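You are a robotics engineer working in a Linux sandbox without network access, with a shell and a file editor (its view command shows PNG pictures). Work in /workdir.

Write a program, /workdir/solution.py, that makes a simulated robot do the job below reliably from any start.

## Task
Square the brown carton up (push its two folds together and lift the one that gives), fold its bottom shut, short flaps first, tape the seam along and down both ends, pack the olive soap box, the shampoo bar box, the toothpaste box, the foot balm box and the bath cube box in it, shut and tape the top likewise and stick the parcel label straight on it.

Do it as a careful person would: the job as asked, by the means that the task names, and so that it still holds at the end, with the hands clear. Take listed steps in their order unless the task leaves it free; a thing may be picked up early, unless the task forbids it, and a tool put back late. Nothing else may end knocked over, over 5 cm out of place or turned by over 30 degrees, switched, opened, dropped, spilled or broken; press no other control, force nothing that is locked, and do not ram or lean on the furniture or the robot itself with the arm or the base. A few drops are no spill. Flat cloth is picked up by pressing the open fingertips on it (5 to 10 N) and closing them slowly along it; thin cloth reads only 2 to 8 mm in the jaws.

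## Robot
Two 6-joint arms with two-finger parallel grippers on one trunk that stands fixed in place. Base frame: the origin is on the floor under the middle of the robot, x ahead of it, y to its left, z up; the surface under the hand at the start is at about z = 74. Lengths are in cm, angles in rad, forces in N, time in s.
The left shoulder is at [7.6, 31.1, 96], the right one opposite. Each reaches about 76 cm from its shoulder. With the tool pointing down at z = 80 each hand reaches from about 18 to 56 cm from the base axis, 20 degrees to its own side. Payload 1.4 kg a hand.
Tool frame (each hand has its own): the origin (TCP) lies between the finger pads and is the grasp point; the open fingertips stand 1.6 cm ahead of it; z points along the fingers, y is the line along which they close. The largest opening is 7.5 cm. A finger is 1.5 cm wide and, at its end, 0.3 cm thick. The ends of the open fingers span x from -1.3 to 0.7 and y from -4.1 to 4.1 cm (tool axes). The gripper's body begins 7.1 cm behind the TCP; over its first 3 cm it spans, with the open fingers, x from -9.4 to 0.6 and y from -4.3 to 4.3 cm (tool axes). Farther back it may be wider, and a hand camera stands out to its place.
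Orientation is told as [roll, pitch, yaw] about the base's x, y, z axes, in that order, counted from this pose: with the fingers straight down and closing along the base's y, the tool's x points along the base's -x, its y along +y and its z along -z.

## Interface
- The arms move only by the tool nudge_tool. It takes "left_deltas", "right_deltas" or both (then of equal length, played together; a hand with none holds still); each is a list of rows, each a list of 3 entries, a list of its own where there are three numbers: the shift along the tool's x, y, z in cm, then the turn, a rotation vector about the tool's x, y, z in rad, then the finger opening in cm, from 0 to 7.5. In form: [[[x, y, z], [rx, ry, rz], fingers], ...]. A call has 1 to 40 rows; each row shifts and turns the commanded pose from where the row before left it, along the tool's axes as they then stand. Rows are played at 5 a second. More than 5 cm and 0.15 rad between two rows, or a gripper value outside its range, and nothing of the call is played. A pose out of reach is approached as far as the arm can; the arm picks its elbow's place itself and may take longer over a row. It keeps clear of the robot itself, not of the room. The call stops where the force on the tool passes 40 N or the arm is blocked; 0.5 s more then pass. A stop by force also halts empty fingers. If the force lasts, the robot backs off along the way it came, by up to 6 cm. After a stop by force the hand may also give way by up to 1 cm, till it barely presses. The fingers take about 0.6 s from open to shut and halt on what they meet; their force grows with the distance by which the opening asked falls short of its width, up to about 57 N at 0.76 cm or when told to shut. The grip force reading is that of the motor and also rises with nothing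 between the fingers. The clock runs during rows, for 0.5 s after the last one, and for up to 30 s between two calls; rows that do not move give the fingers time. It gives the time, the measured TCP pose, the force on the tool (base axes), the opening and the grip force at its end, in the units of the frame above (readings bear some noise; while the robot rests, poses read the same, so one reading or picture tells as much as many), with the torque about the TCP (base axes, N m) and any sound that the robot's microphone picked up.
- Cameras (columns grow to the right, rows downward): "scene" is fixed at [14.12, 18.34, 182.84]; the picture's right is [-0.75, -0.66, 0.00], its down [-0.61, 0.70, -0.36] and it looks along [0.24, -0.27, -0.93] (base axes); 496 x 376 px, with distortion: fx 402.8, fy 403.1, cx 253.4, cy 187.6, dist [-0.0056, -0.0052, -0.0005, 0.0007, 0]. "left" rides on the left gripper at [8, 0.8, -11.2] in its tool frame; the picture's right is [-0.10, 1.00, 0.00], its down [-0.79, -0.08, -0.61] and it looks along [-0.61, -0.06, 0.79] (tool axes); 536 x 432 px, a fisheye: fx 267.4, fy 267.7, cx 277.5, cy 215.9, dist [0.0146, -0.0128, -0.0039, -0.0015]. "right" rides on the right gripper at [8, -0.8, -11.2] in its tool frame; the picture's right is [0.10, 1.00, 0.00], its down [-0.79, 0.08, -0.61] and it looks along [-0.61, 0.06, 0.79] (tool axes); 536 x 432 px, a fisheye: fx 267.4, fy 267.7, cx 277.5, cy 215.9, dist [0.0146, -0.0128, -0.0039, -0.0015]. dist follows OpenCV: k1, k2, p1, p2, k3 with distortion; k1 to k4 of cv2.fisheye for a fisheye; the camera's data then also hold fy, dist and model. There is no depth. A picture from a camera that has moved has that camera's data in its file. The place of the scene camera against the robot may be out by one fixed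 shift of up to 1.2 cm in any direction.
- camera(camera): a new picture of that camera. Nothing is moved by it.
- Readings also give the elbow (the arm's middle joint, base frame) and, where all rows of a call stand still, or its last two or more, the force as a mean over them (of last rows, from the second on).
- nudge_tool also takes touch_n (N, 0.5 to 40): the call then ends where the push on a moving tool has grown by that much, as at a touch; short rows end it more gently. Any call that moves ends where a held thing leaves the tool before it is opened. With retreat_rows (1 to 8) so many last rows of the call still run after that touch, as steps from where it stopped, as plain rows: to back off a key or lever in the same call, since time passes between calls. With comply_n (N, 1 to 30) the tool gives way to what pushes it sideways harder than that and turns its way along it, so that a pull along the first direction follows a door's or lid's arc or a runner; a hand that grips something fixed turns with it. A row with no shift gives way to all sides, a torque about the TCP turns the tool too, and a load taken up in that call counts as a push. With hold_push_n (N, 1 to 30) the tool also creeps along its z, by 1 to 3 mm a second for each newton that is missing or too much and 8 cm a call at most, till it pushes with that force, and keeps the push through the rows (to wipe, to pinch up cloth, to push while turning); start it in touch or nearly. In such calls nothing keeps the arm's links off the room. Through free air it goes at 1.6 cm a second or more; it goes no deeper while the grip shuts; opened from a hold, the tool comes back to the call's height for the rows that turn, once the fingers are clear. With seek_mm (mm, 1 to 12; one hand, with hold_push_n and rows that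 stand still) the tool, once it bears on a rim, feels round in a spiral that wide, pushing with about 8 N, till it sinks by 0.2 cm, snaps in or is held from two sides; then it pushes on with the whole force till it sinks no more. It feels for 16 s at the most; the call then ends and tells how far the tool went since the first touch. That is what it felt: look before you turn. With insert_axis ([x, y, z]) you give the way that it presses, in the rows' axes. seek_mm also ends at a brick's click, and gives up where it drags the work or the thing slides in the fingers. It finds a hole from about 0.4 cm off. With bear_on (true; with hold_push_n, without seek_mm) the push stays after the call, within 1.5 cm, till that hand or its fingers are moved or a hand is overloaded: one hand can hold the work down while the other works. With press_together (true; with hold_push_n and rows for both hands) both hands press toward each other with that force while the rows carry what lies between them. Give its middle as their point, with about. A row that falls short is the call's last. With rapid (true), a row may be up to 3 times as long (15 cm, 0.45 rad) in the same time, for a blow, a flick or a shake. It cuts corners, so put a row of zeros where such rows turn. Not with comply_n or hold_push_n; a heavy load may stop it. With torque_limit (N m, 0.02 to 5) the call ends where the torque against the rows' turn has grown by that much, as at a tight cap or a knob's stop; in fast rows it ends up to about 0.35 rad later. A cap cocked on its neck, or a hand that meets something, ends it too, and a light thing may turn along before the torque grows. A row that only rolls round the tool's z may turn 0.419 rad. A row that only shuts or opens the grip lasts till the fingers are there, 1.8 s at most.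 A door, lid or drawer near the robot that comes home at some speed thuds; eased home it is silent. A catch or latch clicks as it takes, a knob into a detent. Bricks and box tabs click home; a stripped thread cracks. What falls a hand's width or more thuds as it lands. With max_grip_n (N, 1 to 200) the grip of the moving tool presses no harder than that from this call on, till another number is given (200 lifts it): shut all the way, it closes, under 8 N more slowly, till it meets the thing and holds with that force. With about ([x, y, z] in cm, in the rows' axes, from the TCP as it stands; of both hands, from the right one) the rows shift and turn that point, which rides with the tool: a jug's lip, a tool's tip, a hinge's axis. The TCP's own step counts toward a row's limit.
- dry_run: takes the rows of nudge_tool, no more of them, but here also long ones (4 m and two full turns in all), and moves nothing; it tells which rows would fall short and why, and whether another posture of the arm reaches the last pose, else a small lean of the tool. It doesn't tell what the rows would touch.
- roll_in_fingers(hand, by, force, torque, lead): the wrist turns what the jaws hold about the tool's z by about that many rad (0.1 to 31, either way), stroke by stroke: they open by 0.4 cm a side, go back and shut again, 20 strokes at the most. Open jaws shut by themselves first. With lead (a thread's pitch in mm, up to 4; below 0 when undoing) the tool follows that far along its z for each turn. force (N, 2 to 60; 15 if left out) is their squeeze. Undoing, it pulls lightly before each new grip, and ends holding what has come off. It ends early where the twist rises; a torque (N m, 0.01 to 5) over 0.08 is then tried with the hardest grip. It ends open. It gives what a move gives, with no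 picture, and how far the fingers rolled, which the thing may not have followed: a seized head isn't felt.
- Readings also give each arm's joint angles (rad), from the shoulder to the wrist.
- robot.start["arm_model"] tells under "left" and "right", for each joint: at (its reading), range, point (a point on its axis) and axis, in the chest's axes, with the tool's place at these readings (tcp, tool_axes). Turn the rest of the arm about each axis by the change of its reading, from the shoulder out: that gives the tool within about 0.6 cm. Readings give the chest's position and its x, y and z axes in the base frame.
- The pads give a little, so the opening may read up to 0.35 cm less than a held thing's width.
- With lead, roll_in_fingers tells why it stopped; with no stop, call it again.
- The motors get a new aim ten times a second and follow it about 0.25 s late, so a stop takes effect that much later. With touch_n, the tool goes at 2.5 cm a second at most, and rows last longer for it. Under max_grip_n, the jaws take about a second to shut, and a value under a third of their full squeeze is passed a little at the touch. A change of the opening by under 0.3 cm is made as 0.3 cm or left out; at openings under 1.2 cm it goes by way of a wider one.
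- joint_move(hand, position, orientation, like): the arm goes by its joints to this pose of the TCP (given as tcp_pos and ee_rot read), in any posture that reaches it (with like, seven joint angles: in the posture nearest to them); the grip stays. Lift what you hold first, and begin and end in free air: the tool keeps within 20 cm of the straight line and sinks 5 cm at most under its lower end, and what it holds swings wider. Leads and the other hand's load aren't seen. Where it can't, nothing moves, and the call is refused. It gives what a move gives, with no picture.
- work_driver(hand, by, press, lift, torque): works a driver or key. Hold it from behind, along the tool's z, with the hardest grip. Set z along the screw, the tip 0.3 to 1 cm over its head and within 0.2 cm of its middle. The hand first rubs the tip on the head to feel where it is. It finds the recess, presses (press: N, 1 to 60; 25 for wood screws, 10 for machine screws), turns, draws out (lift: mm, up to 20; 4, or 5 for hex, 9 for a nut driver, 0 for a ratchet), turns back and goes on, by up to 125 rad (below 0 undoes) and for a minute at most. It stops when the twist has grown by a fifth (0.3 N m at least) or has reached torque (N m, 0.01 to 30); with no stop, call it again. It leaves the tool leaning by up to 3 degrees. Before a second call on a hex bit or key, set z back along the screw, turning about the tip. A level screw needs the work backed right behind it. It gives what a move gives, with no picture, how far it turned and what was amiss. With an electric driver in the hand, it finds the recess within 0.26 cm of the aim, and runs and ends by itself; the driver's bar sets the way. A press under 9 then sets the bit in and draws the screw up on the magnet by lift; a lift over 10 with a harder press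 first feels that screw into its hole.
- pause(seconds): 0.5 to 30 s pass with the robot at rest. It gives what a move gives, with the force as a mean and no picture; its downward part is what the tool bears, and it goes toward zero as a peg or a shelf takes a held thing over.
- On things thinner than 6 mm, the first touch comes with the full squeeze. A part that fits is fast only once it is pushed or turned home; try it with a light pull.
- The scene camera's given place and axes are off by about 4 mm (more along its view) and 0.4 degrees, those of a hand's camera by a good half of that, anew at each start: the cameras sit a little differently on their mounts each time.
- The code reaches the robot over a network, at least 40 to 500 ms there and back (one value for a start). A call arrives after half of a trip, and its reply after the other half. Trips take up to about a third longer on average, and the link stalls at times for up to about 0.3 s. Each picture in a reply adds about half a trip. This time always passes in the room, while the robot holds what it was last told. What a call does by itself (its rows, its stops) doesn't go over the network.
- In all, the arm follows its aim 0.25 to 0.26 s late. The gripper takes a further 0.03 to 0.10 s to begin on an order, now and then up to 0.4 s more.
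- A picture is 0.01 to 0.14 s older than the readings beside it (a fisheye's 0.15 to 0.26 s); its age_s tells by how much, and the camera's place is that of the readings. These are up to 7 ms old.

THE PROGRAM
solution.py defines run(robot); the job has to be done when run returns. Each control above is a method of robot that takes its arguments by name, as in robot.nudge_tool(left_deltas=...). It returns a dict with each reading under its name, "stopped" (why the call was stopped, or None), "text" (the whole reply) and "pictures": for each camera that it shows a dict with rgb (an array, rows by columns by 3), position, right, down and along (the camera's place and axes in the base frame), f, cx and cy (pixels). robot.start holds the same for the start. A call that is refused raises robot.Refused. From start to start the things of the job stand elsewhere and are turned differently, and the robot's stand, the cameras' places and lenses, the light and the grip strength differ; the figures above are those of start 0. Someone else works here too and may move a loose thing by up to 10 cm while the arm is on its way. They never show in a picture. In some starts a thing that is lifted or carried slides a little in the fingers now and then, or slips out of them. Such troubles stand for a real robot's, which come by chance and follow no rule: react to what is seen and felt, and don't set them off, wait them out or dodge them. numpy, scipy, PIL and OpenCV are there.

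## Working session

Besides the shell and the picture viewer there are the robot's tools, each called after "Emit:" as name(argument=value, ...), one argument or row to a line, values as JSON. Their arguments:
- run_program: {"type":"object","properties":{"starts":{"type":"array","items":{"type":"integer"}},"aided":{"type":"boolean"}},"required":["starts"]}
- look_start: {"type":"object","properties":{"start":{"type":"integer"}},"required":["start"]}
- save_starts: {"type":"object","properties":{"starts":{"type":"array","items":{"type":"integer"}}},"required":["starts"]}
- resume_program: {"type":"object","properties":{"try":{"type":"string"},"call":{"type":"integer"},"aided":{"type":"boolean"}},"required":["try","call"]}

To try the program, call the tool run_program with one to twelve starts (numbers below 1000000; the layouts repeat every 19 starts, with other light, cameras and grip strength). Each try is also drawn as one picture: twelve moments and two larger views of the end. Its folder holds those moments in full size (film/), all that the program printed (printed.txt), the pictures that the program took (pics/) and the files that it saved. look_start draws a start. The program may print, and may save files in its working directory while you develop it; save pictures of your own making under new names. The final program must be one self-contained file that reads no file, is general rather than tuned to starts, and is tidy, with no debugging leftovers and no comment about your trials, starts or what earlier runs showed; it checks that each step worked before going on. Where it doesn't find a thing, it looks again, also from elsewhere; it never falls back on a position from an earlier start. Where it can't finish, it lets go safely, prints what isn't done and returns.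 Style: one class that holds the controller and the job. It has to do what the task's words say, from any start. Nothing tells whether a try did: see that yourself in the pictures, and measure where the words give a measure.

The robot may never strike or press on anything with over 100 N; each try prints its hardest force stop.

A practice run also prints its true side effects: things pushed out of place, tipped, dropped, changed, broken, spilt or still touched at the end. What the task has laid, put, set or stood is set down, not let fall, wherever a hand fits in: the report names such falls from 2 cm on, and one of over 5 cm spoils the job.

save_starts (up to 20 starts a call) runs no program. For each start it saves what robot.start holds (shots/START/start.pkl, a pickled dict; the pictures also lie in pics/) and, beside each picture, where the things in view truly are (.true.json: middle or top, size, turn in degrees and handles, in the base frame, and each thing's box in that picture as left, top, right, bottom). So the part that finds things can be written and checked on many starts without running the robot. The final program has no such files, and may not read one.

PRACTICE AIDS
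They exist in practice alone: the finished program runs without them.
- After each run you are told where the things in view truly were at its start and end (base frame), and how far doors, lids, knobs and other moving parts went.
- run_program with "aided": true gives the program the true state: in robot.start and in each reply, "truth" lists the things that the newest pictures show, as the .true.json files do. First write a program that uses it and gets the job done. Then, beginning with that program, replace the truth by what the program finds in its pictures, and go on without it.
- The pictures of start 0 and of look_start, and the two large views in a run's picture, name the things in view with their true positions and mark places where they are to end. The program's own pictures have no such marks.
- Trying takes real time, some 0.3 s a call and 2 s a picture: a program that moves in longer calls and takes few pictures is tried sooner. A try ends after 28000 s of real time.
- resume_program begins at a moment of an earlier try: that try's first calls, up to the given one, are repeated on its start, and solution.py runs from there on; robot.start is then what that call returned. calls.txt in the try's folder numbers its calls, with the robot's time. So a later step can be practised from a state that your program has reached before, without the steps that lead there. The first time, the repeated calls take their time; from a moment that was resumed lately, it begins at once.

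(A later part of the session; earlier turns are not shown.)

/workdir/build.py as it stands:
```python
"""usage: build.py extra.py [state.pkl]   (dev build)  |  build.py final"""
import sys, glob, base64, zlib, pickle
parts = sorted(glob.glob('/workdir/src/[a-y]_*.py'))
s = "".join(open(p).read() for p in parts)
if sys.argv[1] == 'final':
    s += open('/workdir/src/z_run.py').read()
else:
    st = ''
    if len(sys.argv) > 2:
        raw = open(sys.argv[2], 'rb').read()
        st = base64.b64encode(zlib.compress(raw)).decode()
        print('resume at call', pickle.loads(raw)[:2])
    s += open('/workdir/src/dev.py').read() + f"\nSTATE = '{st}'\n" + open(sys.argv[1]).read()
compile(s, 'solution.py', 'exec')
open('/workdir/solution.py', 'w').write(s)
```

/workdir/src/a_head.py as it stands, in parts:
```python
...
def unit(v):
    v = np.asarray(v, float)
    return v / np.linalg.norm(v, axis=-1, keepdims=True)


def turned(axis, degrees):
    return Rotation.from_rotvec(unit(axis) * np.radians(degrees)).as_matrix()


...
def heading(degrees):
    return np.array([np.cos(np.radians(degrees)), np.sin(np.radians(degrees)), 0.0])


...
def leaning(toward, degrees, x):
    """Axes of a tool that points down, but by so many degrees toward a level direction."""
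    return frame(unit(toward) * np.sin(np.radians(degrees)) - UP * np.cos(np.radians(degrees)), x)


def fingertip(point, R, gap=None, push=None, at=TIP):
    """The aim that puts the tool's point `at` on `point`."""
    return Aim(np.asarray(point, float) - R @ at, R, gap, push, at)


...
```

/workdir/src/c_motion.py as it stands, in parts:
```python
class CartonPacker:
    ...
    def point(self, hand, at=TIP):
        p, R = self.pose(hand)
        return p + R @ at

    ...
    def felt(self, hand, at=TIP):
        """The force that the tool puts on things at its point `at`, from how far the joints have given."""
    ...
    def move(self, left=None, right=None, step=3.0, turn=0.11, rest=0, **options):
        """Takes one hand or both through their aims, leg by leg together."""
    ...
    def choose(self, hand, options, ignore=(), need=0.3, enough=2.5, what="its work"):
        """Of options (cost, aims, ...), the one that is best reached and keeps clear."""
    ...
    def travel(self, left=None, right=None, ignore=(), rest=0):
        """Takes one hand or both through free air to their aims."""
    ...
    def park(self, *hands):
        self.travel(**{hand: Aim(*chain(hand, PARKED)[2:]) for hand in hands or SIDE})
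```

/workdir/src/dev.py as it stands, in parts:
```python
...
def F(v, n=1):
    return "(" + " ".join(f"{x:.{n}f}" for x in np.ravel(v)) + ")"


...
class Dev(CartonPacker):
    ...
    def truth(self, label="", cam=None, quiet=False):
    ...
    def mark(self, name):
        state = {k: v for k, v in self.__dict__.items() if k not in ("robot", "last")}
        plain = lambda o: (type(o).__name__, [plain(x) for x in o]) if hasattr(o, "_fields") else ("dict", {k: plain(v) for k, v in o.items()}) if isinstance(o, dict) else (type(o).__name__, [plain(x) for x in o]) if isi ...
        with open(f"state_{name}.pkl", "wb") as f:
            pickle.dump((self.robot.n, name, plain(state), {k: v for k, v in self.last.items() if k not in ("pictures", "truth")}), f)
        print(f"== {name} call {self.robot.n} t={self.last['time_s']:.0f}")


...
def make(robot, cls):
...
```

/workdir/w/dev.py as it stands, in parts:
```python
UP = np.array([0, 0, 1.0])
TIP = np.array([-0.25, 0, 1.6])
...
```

```bash
cd /workdir; cat > src/e_job.py <<'E'

    # ---------------------------------------------------------------- the job

    def start_job(self):
        pass

    def square_up(self, origin, u, truth):
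        v = np.cross(UP, u)

        def at(x, z):
            return origin + x * u + z * UP

        def prop(pitch):
            R = leaning(u, 48, -v) @ turned([0, 1, 0], -pitch)
            return [fingertip(at(-13.5, 8), R, 0.0), fingertip(at(-13.5, 0.1), R), fingertip(at(-11.7, 0), R, push=3 * u - 2 * UP)]

        def lifter(pitch):
            def axes(angle):
                return leaning(-u, np.interp(angle, [90, 150], [45, 15]), -v) @ turned([0, 1, 0], -pitch)

            def arc(angle, press, drive):
                R, spoke = axes(angle), turned(v, -angle) @ u
                corner = at(11.5, 0.3) + 16 * spoke
                depth = np.interp(angle, [0, 90, 150], [0.8, 1.2, 0.4])
                return fingertip(corner + depth * R[:, 2], R, push=-press * spoke + drive * np.cross(spoke, v))

            R = axes(0)
            lower = TIP - np.array([0, 1.5, 0]) * np.sign(R[2, 1])
            start = [fingertip(at(29.5, 8), R, 3.0, at=lower), fingertip(at(29.5, 0.1), R, at=lower),
                     fingertip(at(27.5, 0), R, push=-3 * u - UP, at=lower)]
            return start, arc

        left = self.choose("left", [(abs(p) / 60, prop(p)) for p in (0, 10, 20, 30, -10, -20)], ("table", "carton"))[1]
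        _, _, start, arc = self.choose("right", [
            (abs(p) / 60, start + [arc(a, 5, 1.5) for a in (30, 60, 90, 120, 150)] + [fingertip(at(15, 21), start[0].R)], start, arc)
            for p in (0, 10, 20, 30, -10, -20) for start, arc in [lifter(p)]], ("table", "carton", "arm"))
        self.travel(left=left[0], right=start[0])
        self.move(left=left[1], right=start[1], step=2)
        self.move(left=left[2], right=start[2], step=1)
        truth("", "scene")
        for angle in (10, 25, 45, 60, 75, 90):
            self.move(right=arc(angle, 4, 1), step=1)
            truth(angle)
        truth("", "scene")
        self.move(left=[fingertip(at(-14, 2), left[0].R), fingertip(at(-32, 10), left[0].R)])
        for angle in (105, 120, 135, 150):
            self.move(right=arc(angle, 5, 1.5), step=1)
            truth(angle)
        truth("", "scene")
        self.move(right=[arc(angle, 2, 0) for angle in (135, 120, 105, 92)], step=1.5)
        truth("back")
        self.move(right=fingertip(at(15, 21), start[0].R), step=2)
        truth("released", "scene")
E
cat > w/e11.py <<'E'

def run(robot):
    c, stage = make(robot, Dev)
    t = [t for t in robot.start["truth"] if t["name"] == "brown carton"][0]
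    c.square_up(np.array(t["centre"][:2] + [74.0]), heading(t["yaw"]), c.truth)
    c.park()
    T = c.truth("", "scene")
    for k, t in T.items():
        if "box" not in k: print(k, t.get("centre"), t.get("pivot"), t.get("yaw"))
    c.mark("squared")
E
python3 build.py w/e11.py
```

```text
(no output)
```

Emit:
run_program(
  starts=[17],
  aided=true,
)

```text
start 17: the program ran to its end; ended at 35 s after 22 calls; force stops 1, the hardest at 40 N; side effects: none; picture: runs/014_start17/film.png
truly, at the start (base frame, cm): brown carton middle [44.0, -7.0, 74.2], turned -90.0 degrees; olive soap box middle [37.2, 25.6, 75.5], turned -82.0 degrees; brown carton inside top [39.5, -7.0, 82.3], turned -90.0 degrees; shampoo bar box middle [47.0, 14.9, 75.5], turned 52.0 degrees; toothpaste box middle [51.0, 26.6, 75.5], turned 82.0 degrees; foot balm box middle [61.7, 2.4, 75.8], turned -160.0 degrees; bath cube box middle [64.6, 19.1, 75.6], turned -110.0 degrees; parcel label middle [66.0, -35.0, 81.5], turned -90.0 degrees; brown carton front bottom flap middle [34.9, -7.0, 74.2], turned to 0.0 degrees (shut 90.0, open 0.0); brown carton left bottom flap middle [35.3, -3.5, 74.8], turned to 0.0 degrees (shut 90.0, open 0.0); brown carton back bottom flap middle [34.9, -23.0, 75.1], turned to 0.0 degrees (shut 90.0, open 0.0); brown carton left wall middle [44.0, -3.5, 74.8], turned to 2.0 degrees (shut 90.0, open 0.0); brown carton back wall middle [44.0, -23.0, 75.1], turned to 178.0 degrees (shut 90.0, open 0.0); brown carton front top flap middle [53.1, -7.0, 74.2], turned to 0.0 degrees (shut 90.0, open 0.0); brown carton left top flap middle [52.7, -3.5, 74.8], turned to 0.0 degrees (shut 90.0, open 0.0); brown carton back top flap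 middle [53.1, -23.0, 75.1], turned to 0.0 degrees (shut 90.0, open 0.0)
truly, at the end (base frame, cm): brown carton middle [42.7, 7.2, 74.2], turned -89.0 degrees; olive soap box middle [37.2, 25.6, 75.5], turned -82.0 degrees; brown carton inside top [38.2, 7.2, 82.4], turned -89.0 degrees; shampoo bar box middle [46.2, 24.9, 75.5], turned 6.0 degrees; toothpaste box middle [51.7, 28.9, 75.5], turned 86.0 degrees; foot balm box middle [61.7, 2.4, 75.8], turned -160.0 degrees; bath cube box middle [64.6, 19.1, 75.6], turned -110.0 degrees; parcel label middle [66.0, -35.0, 81.5], turned -90.0 degrees
truly, parts that move: brown carton front bottom flap turns from 90 (shut) to 0 (open) degrees: 0 at the start, 0 to 0.4 on the way, 0 at the end; brown carton left bottom flap turns from 90 (shut) to 0 (open) degrees: 0 at the start, -0.1 to 0.1 on the way, 0.1 at the end; brown carton back bottom flap turns from 90 (shut) to 0 (open) degrees: 0 at the start, 0 to 0.2 on the way, 0.2 at the end; brown carton left wall turns from 90 (shut) to 0 (open) degrees: 2 at the start, 2 to 2.1 on the way, 2 at the end; brown carton back wall turns from 90 (shut) to 0 (open) degrees: 178 at the start, 177.9 to 178 on the way, 178 at the end; brown carton front top flap turns from 90 (shut) to 0 (open) degrees: 0 at the start, 0 to 0.1 on the way, -0 at the end; brown carton left top flap turns from 90 (shut) to 0 (open) degrees: 0 at the start, 0 to 0.3 on the way, 0.3 at the end; brown carton back top flap turns from 90 (shut) to 0 (open) degrees: 0 at the start, 0 to 0.4 on the way, 0.4 at the end
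  T4  bbf=0 btf=0 bw=178 fbf=0 lbf=0 ltf=0 lw=2 ([43.9, -6.7, 74.2], -90.0, 0)
  T5 10 bbf=0 btf=0 bw=178 fbf=0 lbf=0 ltf=0 lw=2 ([43.9, -6.7, 74.4], -90.0, 1)
  T6 25 bbf=0 btf=0 bw=178 fbf=0 ftf=0 lbf=0 ltf=0 lw=2 ([43.9, -6.6, 75.5], -90.0, 7)
  T7 45 bbf=0 btf=0 bw=178 fbf=0 ftf=-0 lbf=0 ltf=0 lw=2 ([44.1, -6.3, 76.9], -89.0, 14)
  T8 60 bbf=0 btf=0 bw=178 fbf=0 ftf=-0 lbf=0 ltf=0 lw=2 ([44.5, -5.8, 77.7], -87.0, 18)
  T9 75 bbf=0 btf=0 bw=178 fbf=-0 ftf=-0 lbf=0 ltf=0 lw=2 ([44.9, -5.1, 78.4], -85.0, 22)
  T10 90 bbf=0 btf=0 bw=178 fbf=-0 ftf=-0 lbf=0 ltf=0 lw=2 ([45.5, -4.4, 79.1], -82.0, 25)
  T11  bbf=0 btf=0 bw=178 fbf=-0 ftf=-0 lbf=0 ltf=0 lw=2 ([45.5, -4.4, 79.1], -82.0, 25)
  T13 105 bbf=0 btf=0 bw=178 fbf=0 ftf=0 lbf=-0 ltf=0 lw=2 ([43.8, 4.9, 78.7], -85.0, 23)
  T14 120 bbf=0 btf=0 bw=178 fbf=0 ftf=0 lbf=-0 ltf=0 lw=2 ([44.4, 6.2, 79.1], -84.0, 26)
  T15 135 bbf=0 btf=0 bw=178 fbf=0 ftf=0 lbf=-0 ltf=0 lw=2 ([45.3, 8.0, 79.5], -82.0, 28)
  T16 150 bbf=0 btf=0 bw=178 fbf=0 ftf=0 lbf=-0 ltf=0 lw=2 ([46.4, 10.1, 80.3], -80.0, 32)
  T17  bbf=0 btf=0 bw=178 fbf=0 ftf=0 lbf=-0 ltf=0 lw=2 ([46.4, 10.1, 80.3], -80.0, 32)
  T18 back bbf=0 btf=0 bw=178 fbf=0 ftf=-0 lbf=0 ltf=0 lw=2 ([42.7, 7.2, 74.2], -89.0, 0)
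  T20 released bbf=0 btf=0 bw=178 fbf=0 ftf=-0 lbf=0 ltf=0 lw=2 ([42.7, 7.2, 74.2], -89.0, 0)
  T22   ([42.7, 7.2, 74.2], -89.0, 0)
brown carton [42.7, 7.2, 74.2] None -89.0
inside None None -89.0
parcel label [66.0, -35.0, 81.5] None -90.0
== squared call 22 t=35
```

```bash
cd /workdir; cat runs/014_start17/calls.txt | tr '\n' ';'
```

```text
1 3.4 s nudge_tool;2 4.8 s nudge_tool;3 6.2 s nudge_tool;4 6.3 s camera;5 7.5 s nudge_tool;6 8.9 s nudge_tool;7 10.5 s nudge_tool;8 11.8 s nudge_tool;9 13.7 s nudge_tool;10 15.6 s nudge_tool;11 15.7 s camera;12 17.6 s nudge_tool;13 19.6 s nudge_tool;14 20.9 s nudge_tool;15 22.8 s nudge_tool;16 24.4 s nudge_tool;17 24.4 s camera;18 29.0 s nudge_tool;19 30.4 s nudge_tool;20 30.4 s camera;21 34.9 s nudge_tool;22 34.9 s camera;
```

View /workdir/runs/014_start17/film.png

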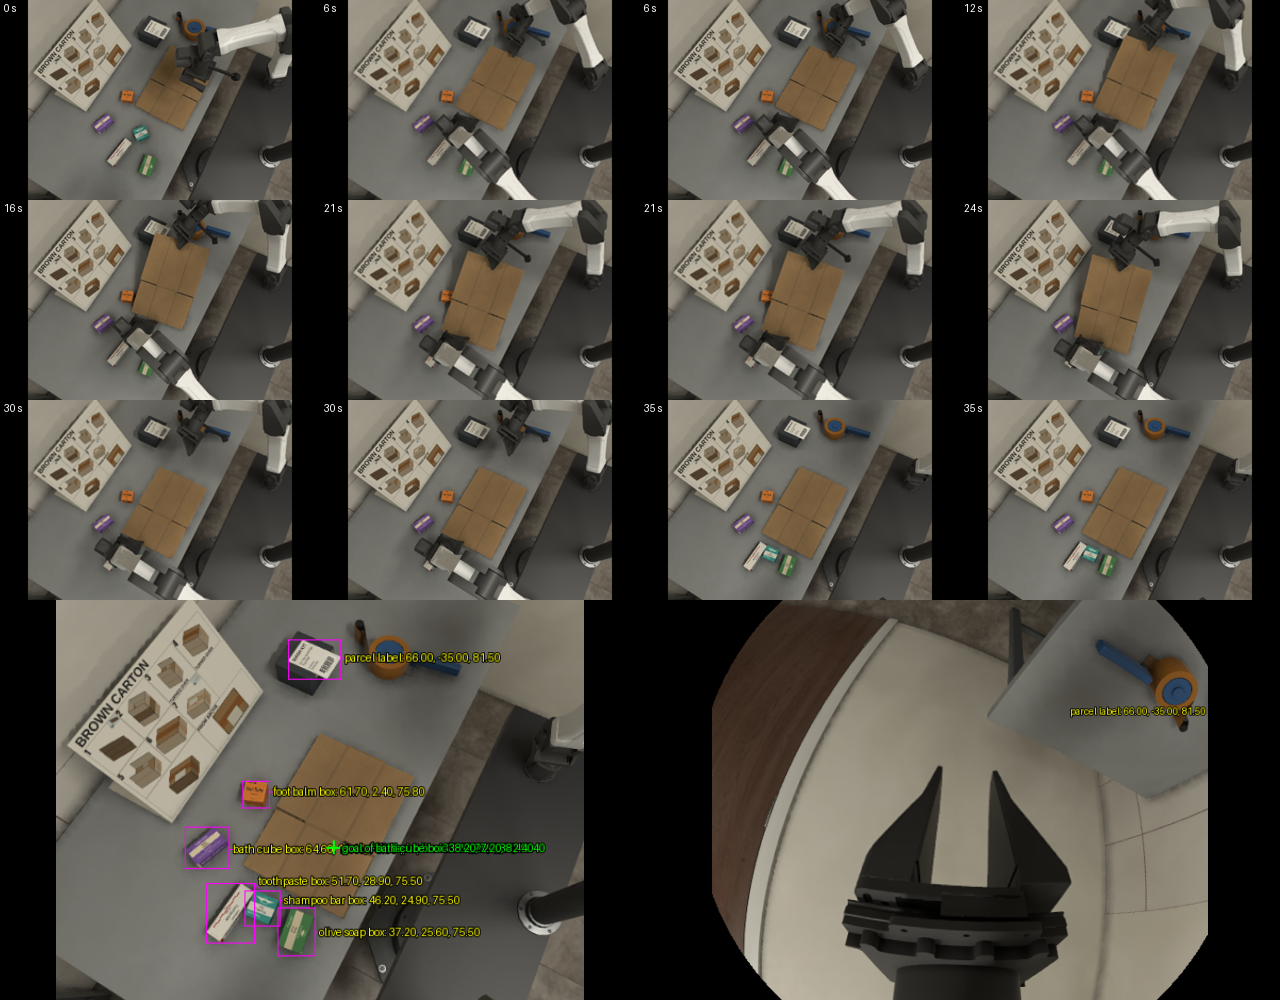

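```bash
cd /workdir; cat > w/e12.py <<'E'

def run(robot):
    c, stage = make(robot, Dev)
    c.truth(quiet=True)
    first = True
    for ll, lr, f, zl in ((48, 42, 3, 0), (48, 42, 7, 0), (48, 42, 11, 0), (25, 42, 7, 0), (25, 25, 7, 0), (10, 10, 8, 0), (35, 35, 7, 0), (48, 42, 3, 0)):
        t = c.T["brown carton"]
        o, u = np.array(t["centre"][:2] + [74.0]), heading(t["yaw"])
        v = np.cross(UP, u)
        at = lambda x, z: o + x * u + z * UP
        RL, RR = leaning(u, ll, -v) @ turned([0, 1, 0], -12), leaning(-u, lr, -v) @ turned([0, 1, 0], -12)
        (c.travel if first else c.move)(left=fingertip(at(-13.5, 3), RL, 0.0), right=fingertip(at(29.5, 3), RR, 0.0))
        if first: c.truth("", "scene")
        first = False
        c.move(left=[fingertip(at(-13.5, 0.1), RL), fingertip(at(-11.7, 0), RL, push=-UP), fingertip(at(-11.7, 0), RL, push=f * u - 1.5 * UP)],
               right=[fingertip(at(29.5, 0.1), RR), fingertip(at(27.7, 0), RR, push=-UP), fingertip(at(27.7, 0), RR, push=-f * u - UP)], step=1.5)
        out = []
        def note():
            T = c.truth(quiet=True)
            k = [T[n]["now"] if n == "left wall" or n == "right wall" else 180 - T[n]["now"] for n in ("left wall", "right wall", "back wall") if n in T]
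            out.append(f"{k[0] if k else -1:.0f}/{T['brown carton']['tilt']} z{c.point('right')[2]-74:.1f} f{F(c.felt('right'),0)}")
        note()
        for z in (2, 4):
            c.move(right=fingertip(at(27.5, z), RR, push=-f * u), step=1)
            note()
        c.move(left=fingertip(at(-11.7, 0), RL, push=u), right=fingertip(at(27.7, 0.3), RR, push=-u), step=1.5)
        c.move(left=fingertip(at(-13.5, 1), RL), right=fingertip(at(29.5, 1), RR), step=1.5)
        note()
        print(ll, lr, f, out)
E
python3 build.py w/e12.py
```

```text
(no output)
```

Emit:
run_program(
  starts=[17],
  aided=true,
)

```text
start 17: the program ran to its end; ended at 66 s after 49 calls; force stops 0; side effects: tape gun is still touched; picture: runs/015_start17/film.png
truly, at the start (base frame, cm): brown carton middle [44.0, -7.0, 74.2], turned -90.0 degrees; olive soap box middle [37.2, 25.6, 75.5], turned -82.0 degrees; brown carton inside top [39.5, -7.0, 82.3], turned -90.0 degrees; shampoo bar box middle [47.0, 14.9, 75.5], turned 52.0 degrees; toothpaste box middle [51.0, 26.6, 75.5], turned 82.0 degrees; foot balm box middle [61.7, 2.4, 75.8], turned -160.0 degrees; bath cube box middle [64.6, 19.1, 75.6], turned -110.0 degrees; parcel label middle [66.0, -35.0, 81.5], turned -90.0 degrees; brown carton front bottom flap middle [34.9, -7.0, 74.2], turned to 0.0 degrees (shut 90.0, open 0.0); brown carton left bottom flap middle [35.3, -3.5, 74.8], turned to 0.0 degrees (shut 90.0, open 0.0); brown carton back bottom flap middle [34.9, -23.0, 75.1], turned to 0.0 degrees (shut 90.0, open 0.0); brown carton left wall middle [44.0, -3.5, 74.8], turned to 2.0 degrees (shut 90.0, open 0.0); brown carton back wall middle [44.0, -23.0, 75.1], turned to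 178.0 degrees (shut 90.0, open 0.0); brown carton front top flap middle [53.1, -7.0, 74.2], turned to 0.0 degrees (shut 90.0, open 0.0); brown carton left top flap middle [52.7, -3.5, 74.8], turned to 0.0 degrees (shut 90.0, open 0.0); brown carton back top flap middle [53.1, -23.0, 75.1], turned to 0.0 degrees (shut 90.0, open 0.0)
truly, at the end (base frame, cm): brown carton middle [43.9, -8.4, 74.2], turned -92.0 degrees; olive soap box middle [37.2, 25.6, 75.5], turned -82.0 degrees; brown carton inside top [39.4, -8.2, 82.3], turned -92.0 degrees; shampoo bar box middle [47.0, 14.9, 75.5], turned 52.0 degrees; toothpaste box middle [51.0, 26.6, 75.5], turned 82.0 degrees; foot balm box middle [61.7, 2.4, 75.8], turned -160.0 degrees; bath cube box middle [64.6, 19.1, 75.6], turned -110.0 degrees; parcel label middle [66.0, -35.0, 81.5], turned -90.0 degrees; brown carton right wall middle [43.1, -27.9, 74.5], turned to 2.0 degrees (shut 90.0, open 0.0); brown carton left wall middle [44.0, -4.9, 74.8], turned to 2.0 degrees (shut 90.0, open 0.0); blue tape gun middle [47.6, -48.2, 76.9], turned 0.0 degrees; brown carton right bottom flap middle [34.3, -27.5, 74.5], turned to 0.2 degrees (shut 90.0, open 0.0); brown carton left bottom flap middle [35.3, -4.5, 74.8], turned to 0.0 degrees (shut 90.0, open 0.0); brown carton back wall middle [43.2, -24.4, 75.1], turned to 178.0 degrees (shut 90.0, open 0.0); brown carton left top flap middle [52.8, -5.3, 74.8], turned to 0.1 degrees (shut 90.0, open 0.0); brown carton back bottom flap middle [34.1, -24.0, 75.1], turned to 0.2 degrees (shut 90.0, open 0.0)
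truly, parts that move: brown carton front bottom flap turns from 90 (shut) to 0 (open) degrees: 0 at the start, 0 to 0.3 on the way, 0.3 at the end; brown carton left bottom flap turns from 90 (shut) to 0 (open) degrees: 0 at the start, 0 to 0 on the way, 0 at the end; brown carton back bottom flap turns from 90 (shut) to 0 (open) degrees: 0 at the start, 0 to 0.2 on the way, 0.2 at the end; brown carton left wall turns from 90 (shut) to 0 (open) degrees: 2 at the start, 2 to 2 on the way, 2 at the end; brown carton back wall turns from 90 (shut) to 0 (open) degrees: 178 at the start, 178 to 178 on the way, 178 at the end; brown carton front top flap turns from 90 (shut) to 0 (open) degrees: 0 at the start, 0 to 0 on the way, 0 at the end; brown carton left top flap turns from 90 (shut) to 0 (open) degrees: 0 at the start, 0 to 0.1 on the way, 0.1 at the end; brown carton back top flap turns from 90 (shut) to 0 (open) degrees: 0 at the start, 0 to 0.3 on the way, 0.3 at the end
  T2  bbf=0 btf=0 bw=178 fbf=0 lbf=0 ltf=0 lw=2 ([44.0, -7.0, 74.2], -90.0, 0)
48 42 3 ['2/0 z1.0 f(1 5 -4)', '2/1 z1.7 f(-1 2 1)', '2/4 z3.7 f(-0 2 1)', '2/0 z1.5 f(0 -0 -1)']
48 42 7 ['2/0 z1.1 f(1 9 -5)', '2/1 z1.8 f(-1 6 0)', '2/4 z3.6 f(-1 6 1)', '2/0 z1.4 f(0 -0 -1)']
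48 42 11 ['2/0 z1.0 f(1 12 -5)', '2/1 z1.9 f(-0 10 0)', '2/4 z3.8 f(-0 10 1)', '2/0 z1.3 f(-0 0 -0)']
25 42 7 ['2/0 z0.9 f(1 8 -4)', '2/2 z1.9 f(-0 6 0)', '2/5 z4.0 f(-0 6 -0)', '2/0 z1.2 f(0 -0 -0)']
25 25 7 ['2/0 z0.4 f(1 8 -4)', '2/2 z1.7 f(0 6 1)', '2/5 z3.7 f(0 6 1)', '2/0 z1.0 f(0 0 -0)']
10 10 8 ['2/0 z0.2 f(1 8 -3)', '2/2 z1.6 f(-0 8 2)', '2/5 z3.7 f(0 8 1)', '2/0 z0.9 f(-0 0 0)']
35 35 7 ['2/0 z0.6 f(1 8 -4)', '2/2 z1.8 f(-0 6 1)', '2/5 z3.8 f(0 6 1)', '2/0 z1.1 f(-0 0 -0)']
48 42 3 ['2/0 z1.1 f(1 5 -5)', '2/1 z1.8 f(-0 3 0)', '2/3 z3.8 f(-0 3 0)', '2/0 z1.4 f(0 0 -1)']
```

```bash
cd /workdir; cat runs/006_start17/printed.txt | head -30
```

```text
[1] l p=(43.7 7.8 87.2) e=(-0.0 0.1 0.1) re=(0.4 -0.2 0.1) F=(-4.0 0.6 0.6) g=0.0 
[1] r p=(43.7 -37.5 87.2) e=(-0.0 0.0 0.0) re=(-0.5 0.2 0.2) F=(-6.3 3.2 -0.2) g=0.0 
[2] l p=(44.1 7.6 75.5) e=(0.4 -0.1 0.7) re=(-0.1 -0.9 -0.0) F=(-1.7 1.3 4.5) g=0.0 
[2] r p=(44.1 -37.5 76.9) e=(0.3 0.1 1.9) re=(0.6 -0.5 -0.2) F=(1.8 -0.4 6.5) g=0.0 
   T3  bbf=0 btf=0 bw=178 fbf=0 lbf=0 ltf=0 lw=2 ([44.0, -7.0, 74.2], -90.0, 0) ('in', [39.5, -7.0, 82.3], -90.0)
[4] l p=(43.9 5.2 75.1) e=(0.2 1.5 0.2) re=(0.8 0.7 1.3) F=(-2.5 6.3 4.8) g=0.0 
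[4] r p=(44.6 -35.8 76.4) e=(0.9 -2.2 1.5) re=(-1.7 -2.7 -1.5) F=(3.0 -9.6 6.8) g=0.0 
   T5  bbf=0 btf=0 bw=178 fbf=0 lbf=0 ltf=0 lw=2 ([44.1, -7.4, 74.2], -90.0, 0) ('in', [39.6, -7.4, 82.3], -90.0)
[6] r p=(44.3 -35.8 76.6) e=(0.5 -2.4 -1.0) re=(-3.6 -2.1 -0.4) F=(2.0 -6.9 -0.8) g=0.0 
   T7  bbf=0 btf=0 bw=178 fbf=0 lbf=0 ltf=0 lw=2 ([44.0, -7.4, 74.2], -90.0, 0) ('in', [39.5, -7.4, 82.3], -90.0)
[8] r p=(44.6 -35.5 78.6) e=(0.9 -3.3 -1.2) re=(-5.4 -3.6 -0.1) F=(2.2 -8.3 -1.0) g=0.0 
   T9  bbf=0 btf=0 bw=177 fbf=0 lbf=0 ltf=0 lw=3 ([44.1, -7.4, 74.6], -90.0, 2) ('in', [39.6, -7.1, 82.8], -90.0)
[10] r p=(45.2 -34.5 81.1) e=(1.4 -4.7 -1.3) re=(-8.3 -5.2 -0.3) F=(1.8 -12.1 0.0) g=0.0 
   T11  bbf=0 btf=0 bw=162 fbf=0 lbf=0 ltf=0 lw=18 ([44.3, -7.3, 74.2], -89.0, 0) ('in', [39.8, -7.4, 82.3], -89.0)
[12] r p=(45.7 -33.1 83.7) e=(2.0 -5.8 -0.7) re=(-10.0 -6.8 -1.0) F=(1.4 -14.1 2.3) g=0.0 
   T13  bbf=0 btf=0 bw=151 fbf=0 lbf=0 ltf=0 lw=29 ([44.4, -7.1, 74.2], -88.0, 0) ('in', [39.9, -7.3, 82.3], -88.0)
[14] r p=(46.1 -29.5 87.6) e=(2.4 -5.9 1.2) re=(-10.1 -7.9 -2.3) F=(0.3 -17.2 14.1) g=0.0 
   T15  bbf=0 btf=0 bw=133 fbf=0 ftf=0 lbf=0 ltf=0 lw=47 ([44.4, -6.8, 74.2], -87.0, 0) ('in', [39.9, -7.1, 82.3], -87.0)
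[16] r p=(44.1 -19.4 88.1) e=(0.4 0.1 0.9) re=(1.5 -1.2 -0.8) F=(-3.4 -0.2 0.8) g=0.0 
   T17  bw=90 fbf=0 ftf=0 lbf=0 ltf=0 lw=90 rbf=-0 rtf=-0 ([43.2, -7.9, 76.3], -89.0, 9) ('in', [38.6, -6.7, 84.3], -89.0)
[18] r p=(44.1 -18.9 86.8) e=(0.4 -1.4 -0.2) re=(-2.0 -0.6 -0.8) F=(2.7 -6.2 2.6) g=0.0 
   T19  bw=120 ftf=0 lbf=0 ltf=0 lw=60 rbf=-0 rtf=-0 rw=60 ([43.1, -7.1, 79.2], -89.0, 25) ('in', [38.5, -3.9, 86.6], -89.0)
[20] r p=(43.6 -25.2 86.9) e=(-0.1 -0.2 -0.3) re=(-1.1 0.1 0.1) F=(-2.0 0.6 0.2) g=0.0 
   T21 released bbf=0 btf=0 bw=129 fbf=0 ftf=0 lbf=0 ltf=0 lw=51 ([43.4, -8.0, 76.9], -88.0, 13) ('in', [38.7, -6.3, 84.8], -88.0)
[22] r p=(43.8 -32.0 87.2) e=(0.0 0.1 -0.0) re=(-0.0 -0.4 -0.0) F=(-1.9 1.0 0.0) g=0.0 
   T23 released bbf=0 btf=0 bw=133 fbf=1 ftf=0 lbf=0 ltf=0 lw=47 ([43.4, -8.3, 74.2], -88.0, 0) ('in', [38.9, -8.4, 82.4], -88.0)
   T24 10s bbf=0 btf=0 bw=133 fbf=1 ftf=0 lbf=0 ltf=0 lw=47 ([43.4, -8.3, 74.2], -88.0, 0) ('in', [38.9, -8.5, 82.3], -88.0)
[25] r p=(44.2 -16.2 85.7) e=(0.5 -2.1 -0.5) re=(-3.3 -0.4 -1.4) F=(0.4 -6.5 1.6) g=0.0 
[25] l p=(44.0 4.9 75.0) e=(0.3 1.2 0.1) re=(1.3 0.2 1.3) F=(-1.6 4.8 1.1) g=0.0 
   T26 over bw=61 ftf=0 lbf=0 ltf=1 lw=119 rbf=-0 rtf=1 rw=119 ([43.1, -8.5, 74.5], -91.0, 2) ('in', [38.6, -8.7, 82.7], -91.0)
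```

```bash
cd /workdir; cat > w/e12.py <<'E'

def run(robot):
    c, stage = make(robot, Dev)
    c.truth(quiet=True)
    first = True
    for ll, lr, z in ((48, 42, 3), (30, 30, 3), (30, 30, 0.2), (48, 30, 6), (15, 15, 3)):
        t = c.T["brown carton"]
        o, u = np.array(t["centre"][:2] + [74.0]), heading(t["yaw"])
        v = np.cross(UP, u)
        at = lambda x, z: o + x * u + z * UP
        RL, RR = leaning(u, ll, -v) @ turned([0, 1, 0], -12), leaning(-u, lr, -v) @ turned([0, 1, 0], -12)
        (c.travel if first else c.move)(left=fingertip(at(-13.5, 3), RL, 0.0), right=fingertip(at(29.5, 3), RR, 0.0))
        if first: c.truth("", "scene")
        first = False
        f = 7
        c.move(left=[fingertip(at(-13.5, 0.1), RL), fingertip(at(-11.7, 0), RL, push=-UP), fingertip(at(-11.7, 0), RL, push=f * u - 1.5 * UP)],
               right=[fingertip(at(29.5, 0.1), RR), fingertip(at(27.7, 0), RR, push=-UP), fingertip(at(27.7, 0), RR, push=-f * u - UP), fingertip(at(27.5, z), RR, push=-f * u)], step=1.5)
        out = []
        def note():
            T = c.truth(quiet=True)
            k = [T[n]["now"] if n == "left wall" or n == "right wall" else 180 - T[n]["now"] for n in ("left wall", "right wall", "back wall") if n in T]
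            out.append(f"{k[0] if k else -1:.0f}/{T['brown carton']['tilt']} z{c.point('right')[2]-74:.1f} f{c.felt('right')[1]:.0f}")
            return k[0]
        line = unit(at(27.5, z) - at(-11.5, 0))
        for f in (10, 13, 16, 19, 22, 25):
            c.move(left=fingertip(at(-11.7, 0), RL, push=f * line - 2 * UP - f * line[2] * UP), right=fingertip(at(27.5, z), RR, push=-f * line), step=1)
            if note() > 6:
                break
        c.move(left=fingertip(at(-11.7, 0), RL, push=u), right=fingertip(at(27.7, 0.5), RR, push=-u), step=1.5)
        c.move(left=fingertip(at(-13.5, 1), RL), right=fingertip(at(29.5, 1), RR), step=1.5)
        k = note()
        print(ll, lr, z, out)
        if k > 4:
            break
E
python3 build.py w/e12.py
```

```text
(no output)
```

Emit:
run_program(
  starts=[17],
  aided=true,
)

```text
start 17: the program ran to its end; ended at 69 s after 51 calls; force stops 0; side effects: none; picture: runs/016_start17/film.png
truly, at the start (base frame, cm): brown carton middle [44.0, -7.0, 74.2], turned -90.0 degrees; olive soap box middle [37.2, 25.6, 75.5], turned -82.0 degrees; brown carton inside top [39.5, -7.0, 82.3], turned -90.0 degrees; shampoo bar box middle [47.0, 14.9, 75.5], turned 52.0 degrees; toothpaste box middle [51.0, 26.6, 75.5], turned 82.0 degrees; foot balm box middle [61.7, 2.4, 75.8], turned -160.0 degrees; bath cube box middle [64.6, 19.1, 75.6], turned -110.0 degrees; parcel label middle [66.0, -35.0, 81.5], turned -90.0 degrees; brown carton front bottom flap middle [34.9, -7.0, 74.2], turned to 0.0 degrees (shut 90.0, open 0.0); brown carton left bottom flap middle [35.3, -3.5, 74.8], turned to 0.0 degrees (shut 90.0, open 0.0); brown carton back bottom flap middle [34.9, -23.0,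 75.1], turned to 0.0 degrees (shut 90.0, open 0.0); brown carton left wall middle [44.0, -3.5, 74.8], turned to 2.0 degrees (shut 90.0, open 0.0); brown carton back wall middle [44.0, -23.0, 75.1], turned to 178.0 degrees (shut 90.0, open 0.0); brown carton front top flap middle [53.1, -7.0, 74.2], turned to 0.0 degrees (shut 90.0, open 0.0); brown carton left top flap middle [52.7, -3.5, 74.8], turned to 0.0 degrees (shut 90.0, open 0.0); brown carton back top flap middle [53.1, -23.0, 75.1], turned to 0.0 degrees (shut 90.0, open 0.0)
truly, at the end (base frame, cm): brown carton middle [43.7, -8.3, 74.2], turned -90.0 degrees; olive soap box middle [37.2, 25.6, 75.5], turned -82.0 degrees; brown carton inside top [39.2, -8.3, 82.3], turned -90.0 degrees; shampoo bar box middle [47.0, 14.9, 75.5], turned 52.0 degrees; toothpaste box middle [51.0, 26.6, 75.5], turned 82.0 degrees; foot balm box middle [61.7, 2.4, 75.8], turned -160.0 degrees; bath cube box middle [64.6, 19.1, 75.6], turned -110.0 degrees; parcel label middle [66.0, -35.0, 81.5], turned -90.0 degrees; brown carton right wall middle [43.6, -27.8, 74.5], turned to 2.0 degrees (shut 90.0, open 0.0); brown carton left wall middle [43.7, -4.8, 74.8], turned to 2.0 degrees (shut 90.0, open 0.0); blue tape gun middle [47.2, -48.6, 76.9], turned 7.0 degrees; brown carton right bottom flap middle [34.9, -27.7, 74.5], turned to -0.0 degrees (shut 90.0, open 0.0); brown carton left bottom flap middle [35.0, -4.7, 74.8], turned to 0.0 degrees (shut 90.0, open 0.0); brown carton back wall middle [43.6, -24.3, 75.1], turned to 178.0 degrees (shut 90.0, open 0.0); brown carton left top flap middle [52.4, -4.8, 74.8], turned to 0.0 degrees (shut 90.0, open 0.0); brown carton back bottom flap middle [34.5, -24.2, 75.1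], turned to 0.0 degrees (shut 90.0, open 0.0)
truly, parts that move: brown carton front bottom flap turns from 90 (shut) to 0 (open) degrees: 0 at the start, 0 to 0 on the way, 0 at the end; brown carton left bottom flap turns from 90 (shut) to 0 (open) degrees: 0 at the start, 0 to 0 on the way, 0 at the end; brown carton back bottom flap turns from 90 (shut) to 0 (open) degrees: 0 at the start, 0 to 0 on the way, 0 at the end; brown carton left wall turns from 90 (shut) to 0 (open) degrees: 2 at the start, 2 to 2.1 on the way, 2 at the end; brown carton back wall turns from 90 (shut) to 0 (open) degrees: 178 at the start, 177.9 to 178 on the way, 178 at the end; brown carton front top flap turns from 90 (shut) to 0 (open) degrees: 0 at the start, 0 to 0 on the way, 0 at the end; brown carton left top flap turns from 90 (shut) to 0 (open) degrees: 0 at the start, 0 to 0 on the way, 0 at the end; brown carton back top flap turns from 90 (shut) to 0 (open) degrees: 0 at the start, 0 to 0 on the way, 0 at the end
  T2  bbf=0 btf=0 bw=178 fbf=0 lbf=0 ltf=0 lw=2 ([44.0, -7.0, 74.2], -90.0, 0)
48 42 3 ['2/2 z2.8 f9', '2/2 z2.8 f12', '2/2 z2.7 f15', '2/2 z2.8 f18', '2/2 z2.8 f21', '2/2 z2.9 f23', '2/0 z1.4 f0']
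30 30 3 ['2/3 z2.9 f9', '2/3 z2.8 f12', '2/3 z2.8 f15', '2/3 z2.7 f17', '2/3 z2.9 f21', '2/3 z2.9 f23', '2/0 z1.0 f0']
30 30 0.2 ['2/1 z0.6 f11', '2/0 z0.6 f14', '2/0 z0.6 f17', '2/0 z0.6 f20', '2/0 z0.7 f23', '2/0 z0.7 f25', '2/0 z1.0 f-0']
48 30 6 ['2/7 z5.7 f8', '2/8 z5.8 f11', '2/8 z5.8 f14', '2/8 z5.8 f17', '2/8 z5.8 f20', '2/8 z5.9 f23', '2/0 z0.9 f0']
15 15 3 ['2/3 z2.5 f10', '2/3 z2.5 f13', '2/3 z2.6 f16', '2/3 z2.6 f18', '2/3 z2.7 f21', '2/3 z2.7 f24', '2/0 z0.9 f0']
```

```bash
cd /workdir; cat > w/e12.py <<'E'

def run(robot):
    c, stage = make(robot, Dev)
    c.truth(quiet=True)
    def poses(ll, lr, pitch):
        t = c.T["brown carton"]
        o, u = np.array(t["centre"][:2] + [74.0]), heading(t["yaw"])
        v = np.cross(UP, u)
        return (lambda x, z: o + x * u + z * UP), u, leaning(u, ll, -v) @ turned([0, 1, 0], -pitch), leaning(-u, lr, -v) @ turned([0, 1, 0], -pitch)
    at, u, RL, RR = poses(25, 25, 0)
    c.travel(left=fingertip(at(-13.5, 3), RL, 0.0), right=fingertip(at(29.5, 3), RR, 0.0))
    c.move(right=[fingertip(at(29.5, 0), RR), fingertip(at(21.5, 0), RR), fingertip(at(23, 3), RR)], left=fingertip(at(-20, 3), RL), step=1.5)
    c.truth("", "scene")
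    for ll, lr, pitch, hl, hr in TRIALS:
        at, u, RL, RR = poses(ll, lr, pitch)
        c.move(left=[fingertip(at(-13, 2), RL), fingertip(at(-13, 0), RL, push=-2 * UP)], right=[fingertip(at(29, 2), RR), fingertip(at(29, 0), RR, push=-2 * UP)], step=1.5)
        zl, zr = c.point("left")[2] - 74, c.point("right")[2] - 74
        dl = -1.5 * UP * (hl == 0); dr = -1.0 * UP * (hr == 0)
        c.move(left=[fingertip(at(-13, zl + hl), RL, push=dl), fingertip(at(-11.7, zl + hl), RL, push=dl + 3 * u)], right=[fingertip(at(29, zr + hr), RR, push=dr), fingertip(at(27.7, zr + hr), RR, push=dr - 3 * u)], step=0.7)
        out = [f"floor {zl:.2f} {zr:.2f} at {c.point('left')[2]-74-zl:.2f} {c.point('right')[2]-74-zr:.2f}"]
        def note():
            T = c.truth(quiet=True)
            k = [T[n]["now"] if n == "left wall" or n == "right wall" else 180 - T[n]["now"] for n in ("left wall", "right wall", "back wall") if n in T]
            out.append(f"{k[0] if k else -1:.0f}/{T['brown carton']['tilt']} z{c.point('right')[2]-74:.1f}")
            return k[0]
        for f, z in ((9, 2), (16, 3.5)):
            line = unit(at(27.5, z + 0.5) - at(-11.5, 0))
            c.move(left=fingertip(at(-11.7, zl + hl), RL, push=f * u + dl), right=fingertip(at(27.5, zr + hr + z), RR, push=-f * line), step=1.5)
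            if note() > 6:
                break
        c.move(left=[fingertip(at(-11.7, 0.3), RL, push=u), fingertip(at(-13.5, 1), RL)], right=[fingertip(at(27.7, 0.8), RR, push=-u), fingertip(at(29.5, 1), RR)], step=2.5)
        k = note()
        print(ll, lr, pitch, hl, hr, out)
        if k > 4:
            break

TRIALS = [(48, 42, 0, 0, h) for h in (0, 0.3, 0.6, 0.9)] + [(30, 30, 0, 0, h) for h in (0, 0.3, 0.6, 0.9)] + [(12, 12, 0, 0, h) for h in (0, 0.4, 0.8)]
E
python3 build.py w/e12.py
```

```text
(no output)
```

Emit:
run_program(
  starts=[17],
  aided=true,
)

```text
start 17: the program ran to its end; ended at 89 s after 58 calls; force stops 0; side effects: none; picture: runs/017_start17/film.png
truly, at the start (base frame, cm): brown carton middle [44.0, -7.0, 74.2], turned -90.0 degrees; olive soap box middle [37.2, 25.6, 75.5], turned -82.0 degrees; brown carton inside top [39.5, -7.0, 82.3], turned -90.0 degrees; shampoo bar box middle [47.0, 14.9, 75.5], turned 52.0 degrees; toothpaste box middle [51.0, 26.6, 75.5], turned 82.0 degrees; foot balm box middle [61.7, 2.4, 75.8], turned -160.0 degrees; bath cube box middle [64.6, 19.1, 75.6], turned -110.0 degrees; parcel label middle [66.0, -35.0, 81.5], turned -90.0 degrees; brown carton front bottom flap middle [34.9, -7.0, 74.2], turned to 0.0 degrees (shut 90.0, open 0.0); brown carton left bottom flap middle [35.3, -3.5, 74.8], turned to 0.0 degrees (shut 90.0, open 0.0); brown carton back bottom flap middle [34.9, -23.0, 75.1], turned to 0.0 degrees (shut 90.0, open 0.0); brown carton left wall middle [44.0, -3.5, 74.8], turned to 2.0 degrees (shut 90.0, open 0.0); brown carton back wall middle [44.0, -23.0, 75.1], turned to 178.0 degrees (shut 90.0, open 0.0); brown carton front top flap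 middle [53.1, -7.0, 74.2], turned to 0.0 degrees (shut 90.0, open 0.0); brown carton left top flap middle [52.7, -3.5, 74.8], turned to 0.0 degrees (shut 90.0, open 0.0); brown carton back top flap middle [53.1, -23.0, 75.1], turned to 0.0 degrees (shut 90.0, open 0.0)
truly, at the end (base frame, cm): brown carton middle [42.9, 5.1, 74.2], turned -97.0 degrees; olive soap box middle [37.2, 25.8, 75.5], turned -83.0 degrees; brown carton inside top [38.5, 5.7, 82.3], turned -97.0 degrees; shampoo bar box middle [48.5, 26.3, 75.5], turned 73.0 degrees; toothpaste box middle [53.5, 34.4, 75.5], turned 73.0 degrees; foot balm box middle [61.7, 2.4, 75.8], turned -160.0 degrees; bath cube box middle [64.6, 19.1, 75.6], turned -110.0 degrees; parcel label middle [66.0, -35.0, 81.5], turned -90.0 degrees; brown carton left wall middle [43.3, 8.6, 74.8], turned to 2.0 degrees (shut 90.0, open 0.0); brown carton right wall middle [40.4, -14.2, 74.5], turned to 2.0 degrees (shut 90.0, open 0.0); brown carton right bottom flap middle [31.7, -13.1, 74.5], turned to -0.1 degrees (shut 90.0, open 0.0); brown carton left bottom flap middle [34.7, 9.7, 74.8], turned to 0.3 degrees (shut 90.0, open 0.0); brown carton left top flap middle [52.0, 7.5, 74.8], turned to 0.3 degrees (shut 90.0, open 0.0); brown carton back wall middle [40.8, -10.7, 75.1], turned to 178.0 degrees (shut 90.0, open 0.0); brown carton back bottom flap middle [31.8, -9.6, 75.1], turned to 0.4 degrees (shut 90.0, open 0.0); brown carton front bottom flap middle [33.8, 6.3, 74.2], turned to 0.0 degrees (shut 90.0, open 0.0)
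truly, parts that move: brown carton front bottom flap turns from 90 (shut) to 0 (open) degrees: 0 at the start, 0 to 0 on the way, 0 at the end; brown carton left bottom flap turns from 90 (shut) to 0 (open) degrees: 0 at the start, 0 to 0.3 on the way, 0.3 at the end; brown carton back bottom flap turns from 90 (shut) to 0 (open) degrees: 0 at the start, 0 to 0.5 on the way, 0.4 at the end; brown carton left wall turns from 90 (shut) to 0 (open) degrees: 2 at the start, 2 to 13.3 on the way, 2 at the end; brown carton back wall turns from 90 (shut) to 0 (open) degrees: 178 at the start, 166.7 to 178 on the way, 178 at the end; brown carton front top flap turns from 90 (shut) to 0 (open) degrees: 0 at the start, 0 to 0 on the way, 0 at the end; brown carton left top flap turns from 90 (shut) to 0 (open) degrees: 0 at the start, 0 to 0.3 on the way, 0.3 at the end; brown carton back top flap turns from 90 (shut) to 0 (open) degrees: 0 at the start, 0 to 0.5 on the way, 0.4 at the end
  T3  bbf=0 btf=0 bw=178 ftf=0 lbf=0 ltf=0 lw=2 ([43.7, -2.2, 74.2], -90.0, 0)
48 42 0 0 0 ['floor 1.69 0.53 at 0.02 0.17', '2/4 z3.4', '2/7 z5.9', '2/0 z1.3']
48 42 0 0 0.3 ['floor 2.21 0.48 at -0.02 0.42', '2/3 z3.6', '2/7 z6.0', '2/0 z1.1']
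48 42 0 0 0.6 ['floor 2.45 0.43 at -0.07 0.88', '2/0 z4.3', '2/0 z6.9', '2/0 z1.1']
48 42 0 0 0.9 ['floor 1.92 0.46 at -0.15 1.27', '2/0 z4.5', '2/0 z7.2', '2/0 z1.2']
30 30 0 0 0 ['floor 0.77 0.30 at -0.34 0.20', '2/2 z2.1', '2/4 z3.7', '2/0 z1.0']
30 30 0 0 0.3 ['floor 0.78 0.28 at -0.26 0.47', '2/2 z2.6', '2/5 z4.0', '2/0 z1.1']
30 30 0 0 0.6 ['floor 0.72 0.32 at -0.28 0.77', '2/2 z2.9', '13/0 z4.4', '2/0 z1.0']
30 30 0 0 0.9 ['floor 0.77 0.28 at -0.21 1.11', '2/0 z4.5', '2/0 z7.2', '2/2 z1.2']
12 12 0 0 0 ['floor -0.03 0.10 at 0.06 0.18', '2/2 z1.8', '2/4 z3.4', '2/0 z1.0']
12 12 0 0 0.4 ['floor -0.02 0.09 at 0.09 0.44', '2/2 z2.1', '2/4 z3.6', '2/0 z1.0']
12 12 0 0 0.8 ['floor -0.02 0.07 at 0.06 0.94', '2/2 z2.6', '13/0 z4.2', '2/0 z0.9']
```

```bash
cd /workdir
python3 - <<'E'
s=open('/workdir/w/e12.py').read()
s=s.replace('''    c.move(right=[fingertip(at(29.5, 0), RR), fingertip(at(21.5, 0), RR), fingertip(at(23, 3), RR)], left=fingertip(at(-20, 3), RL), step=1.5)\n''','').replace("poses(25, 25, 0)","poses(15, 15, 0)")
s=s.replace("for f, z in ((9, 2), (16, 3.5)):","for f, z in ((10, 2), (15, 2.5), (22, 3)):")
s=s[:s.index("TRIALS = ")]+"TRIALS = [(18, 18, 0, hl, h) for hl in (0, 0.25) for h in (0, 0.4, 0.55, 0.7, 0.85, 1.0)] + [(5, 5, 0, 0, h) for h in (0, 0.7, 0.85, 1.0)] + [(28, 18, 0, 0, h) for h in (0, 0.4, 0.55, 0.7, 0.85)]\n"
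open('/workdir/w/e12.py','w').write(s)
E
python3 build.py w/e12.py
```

```text
(no output)
```

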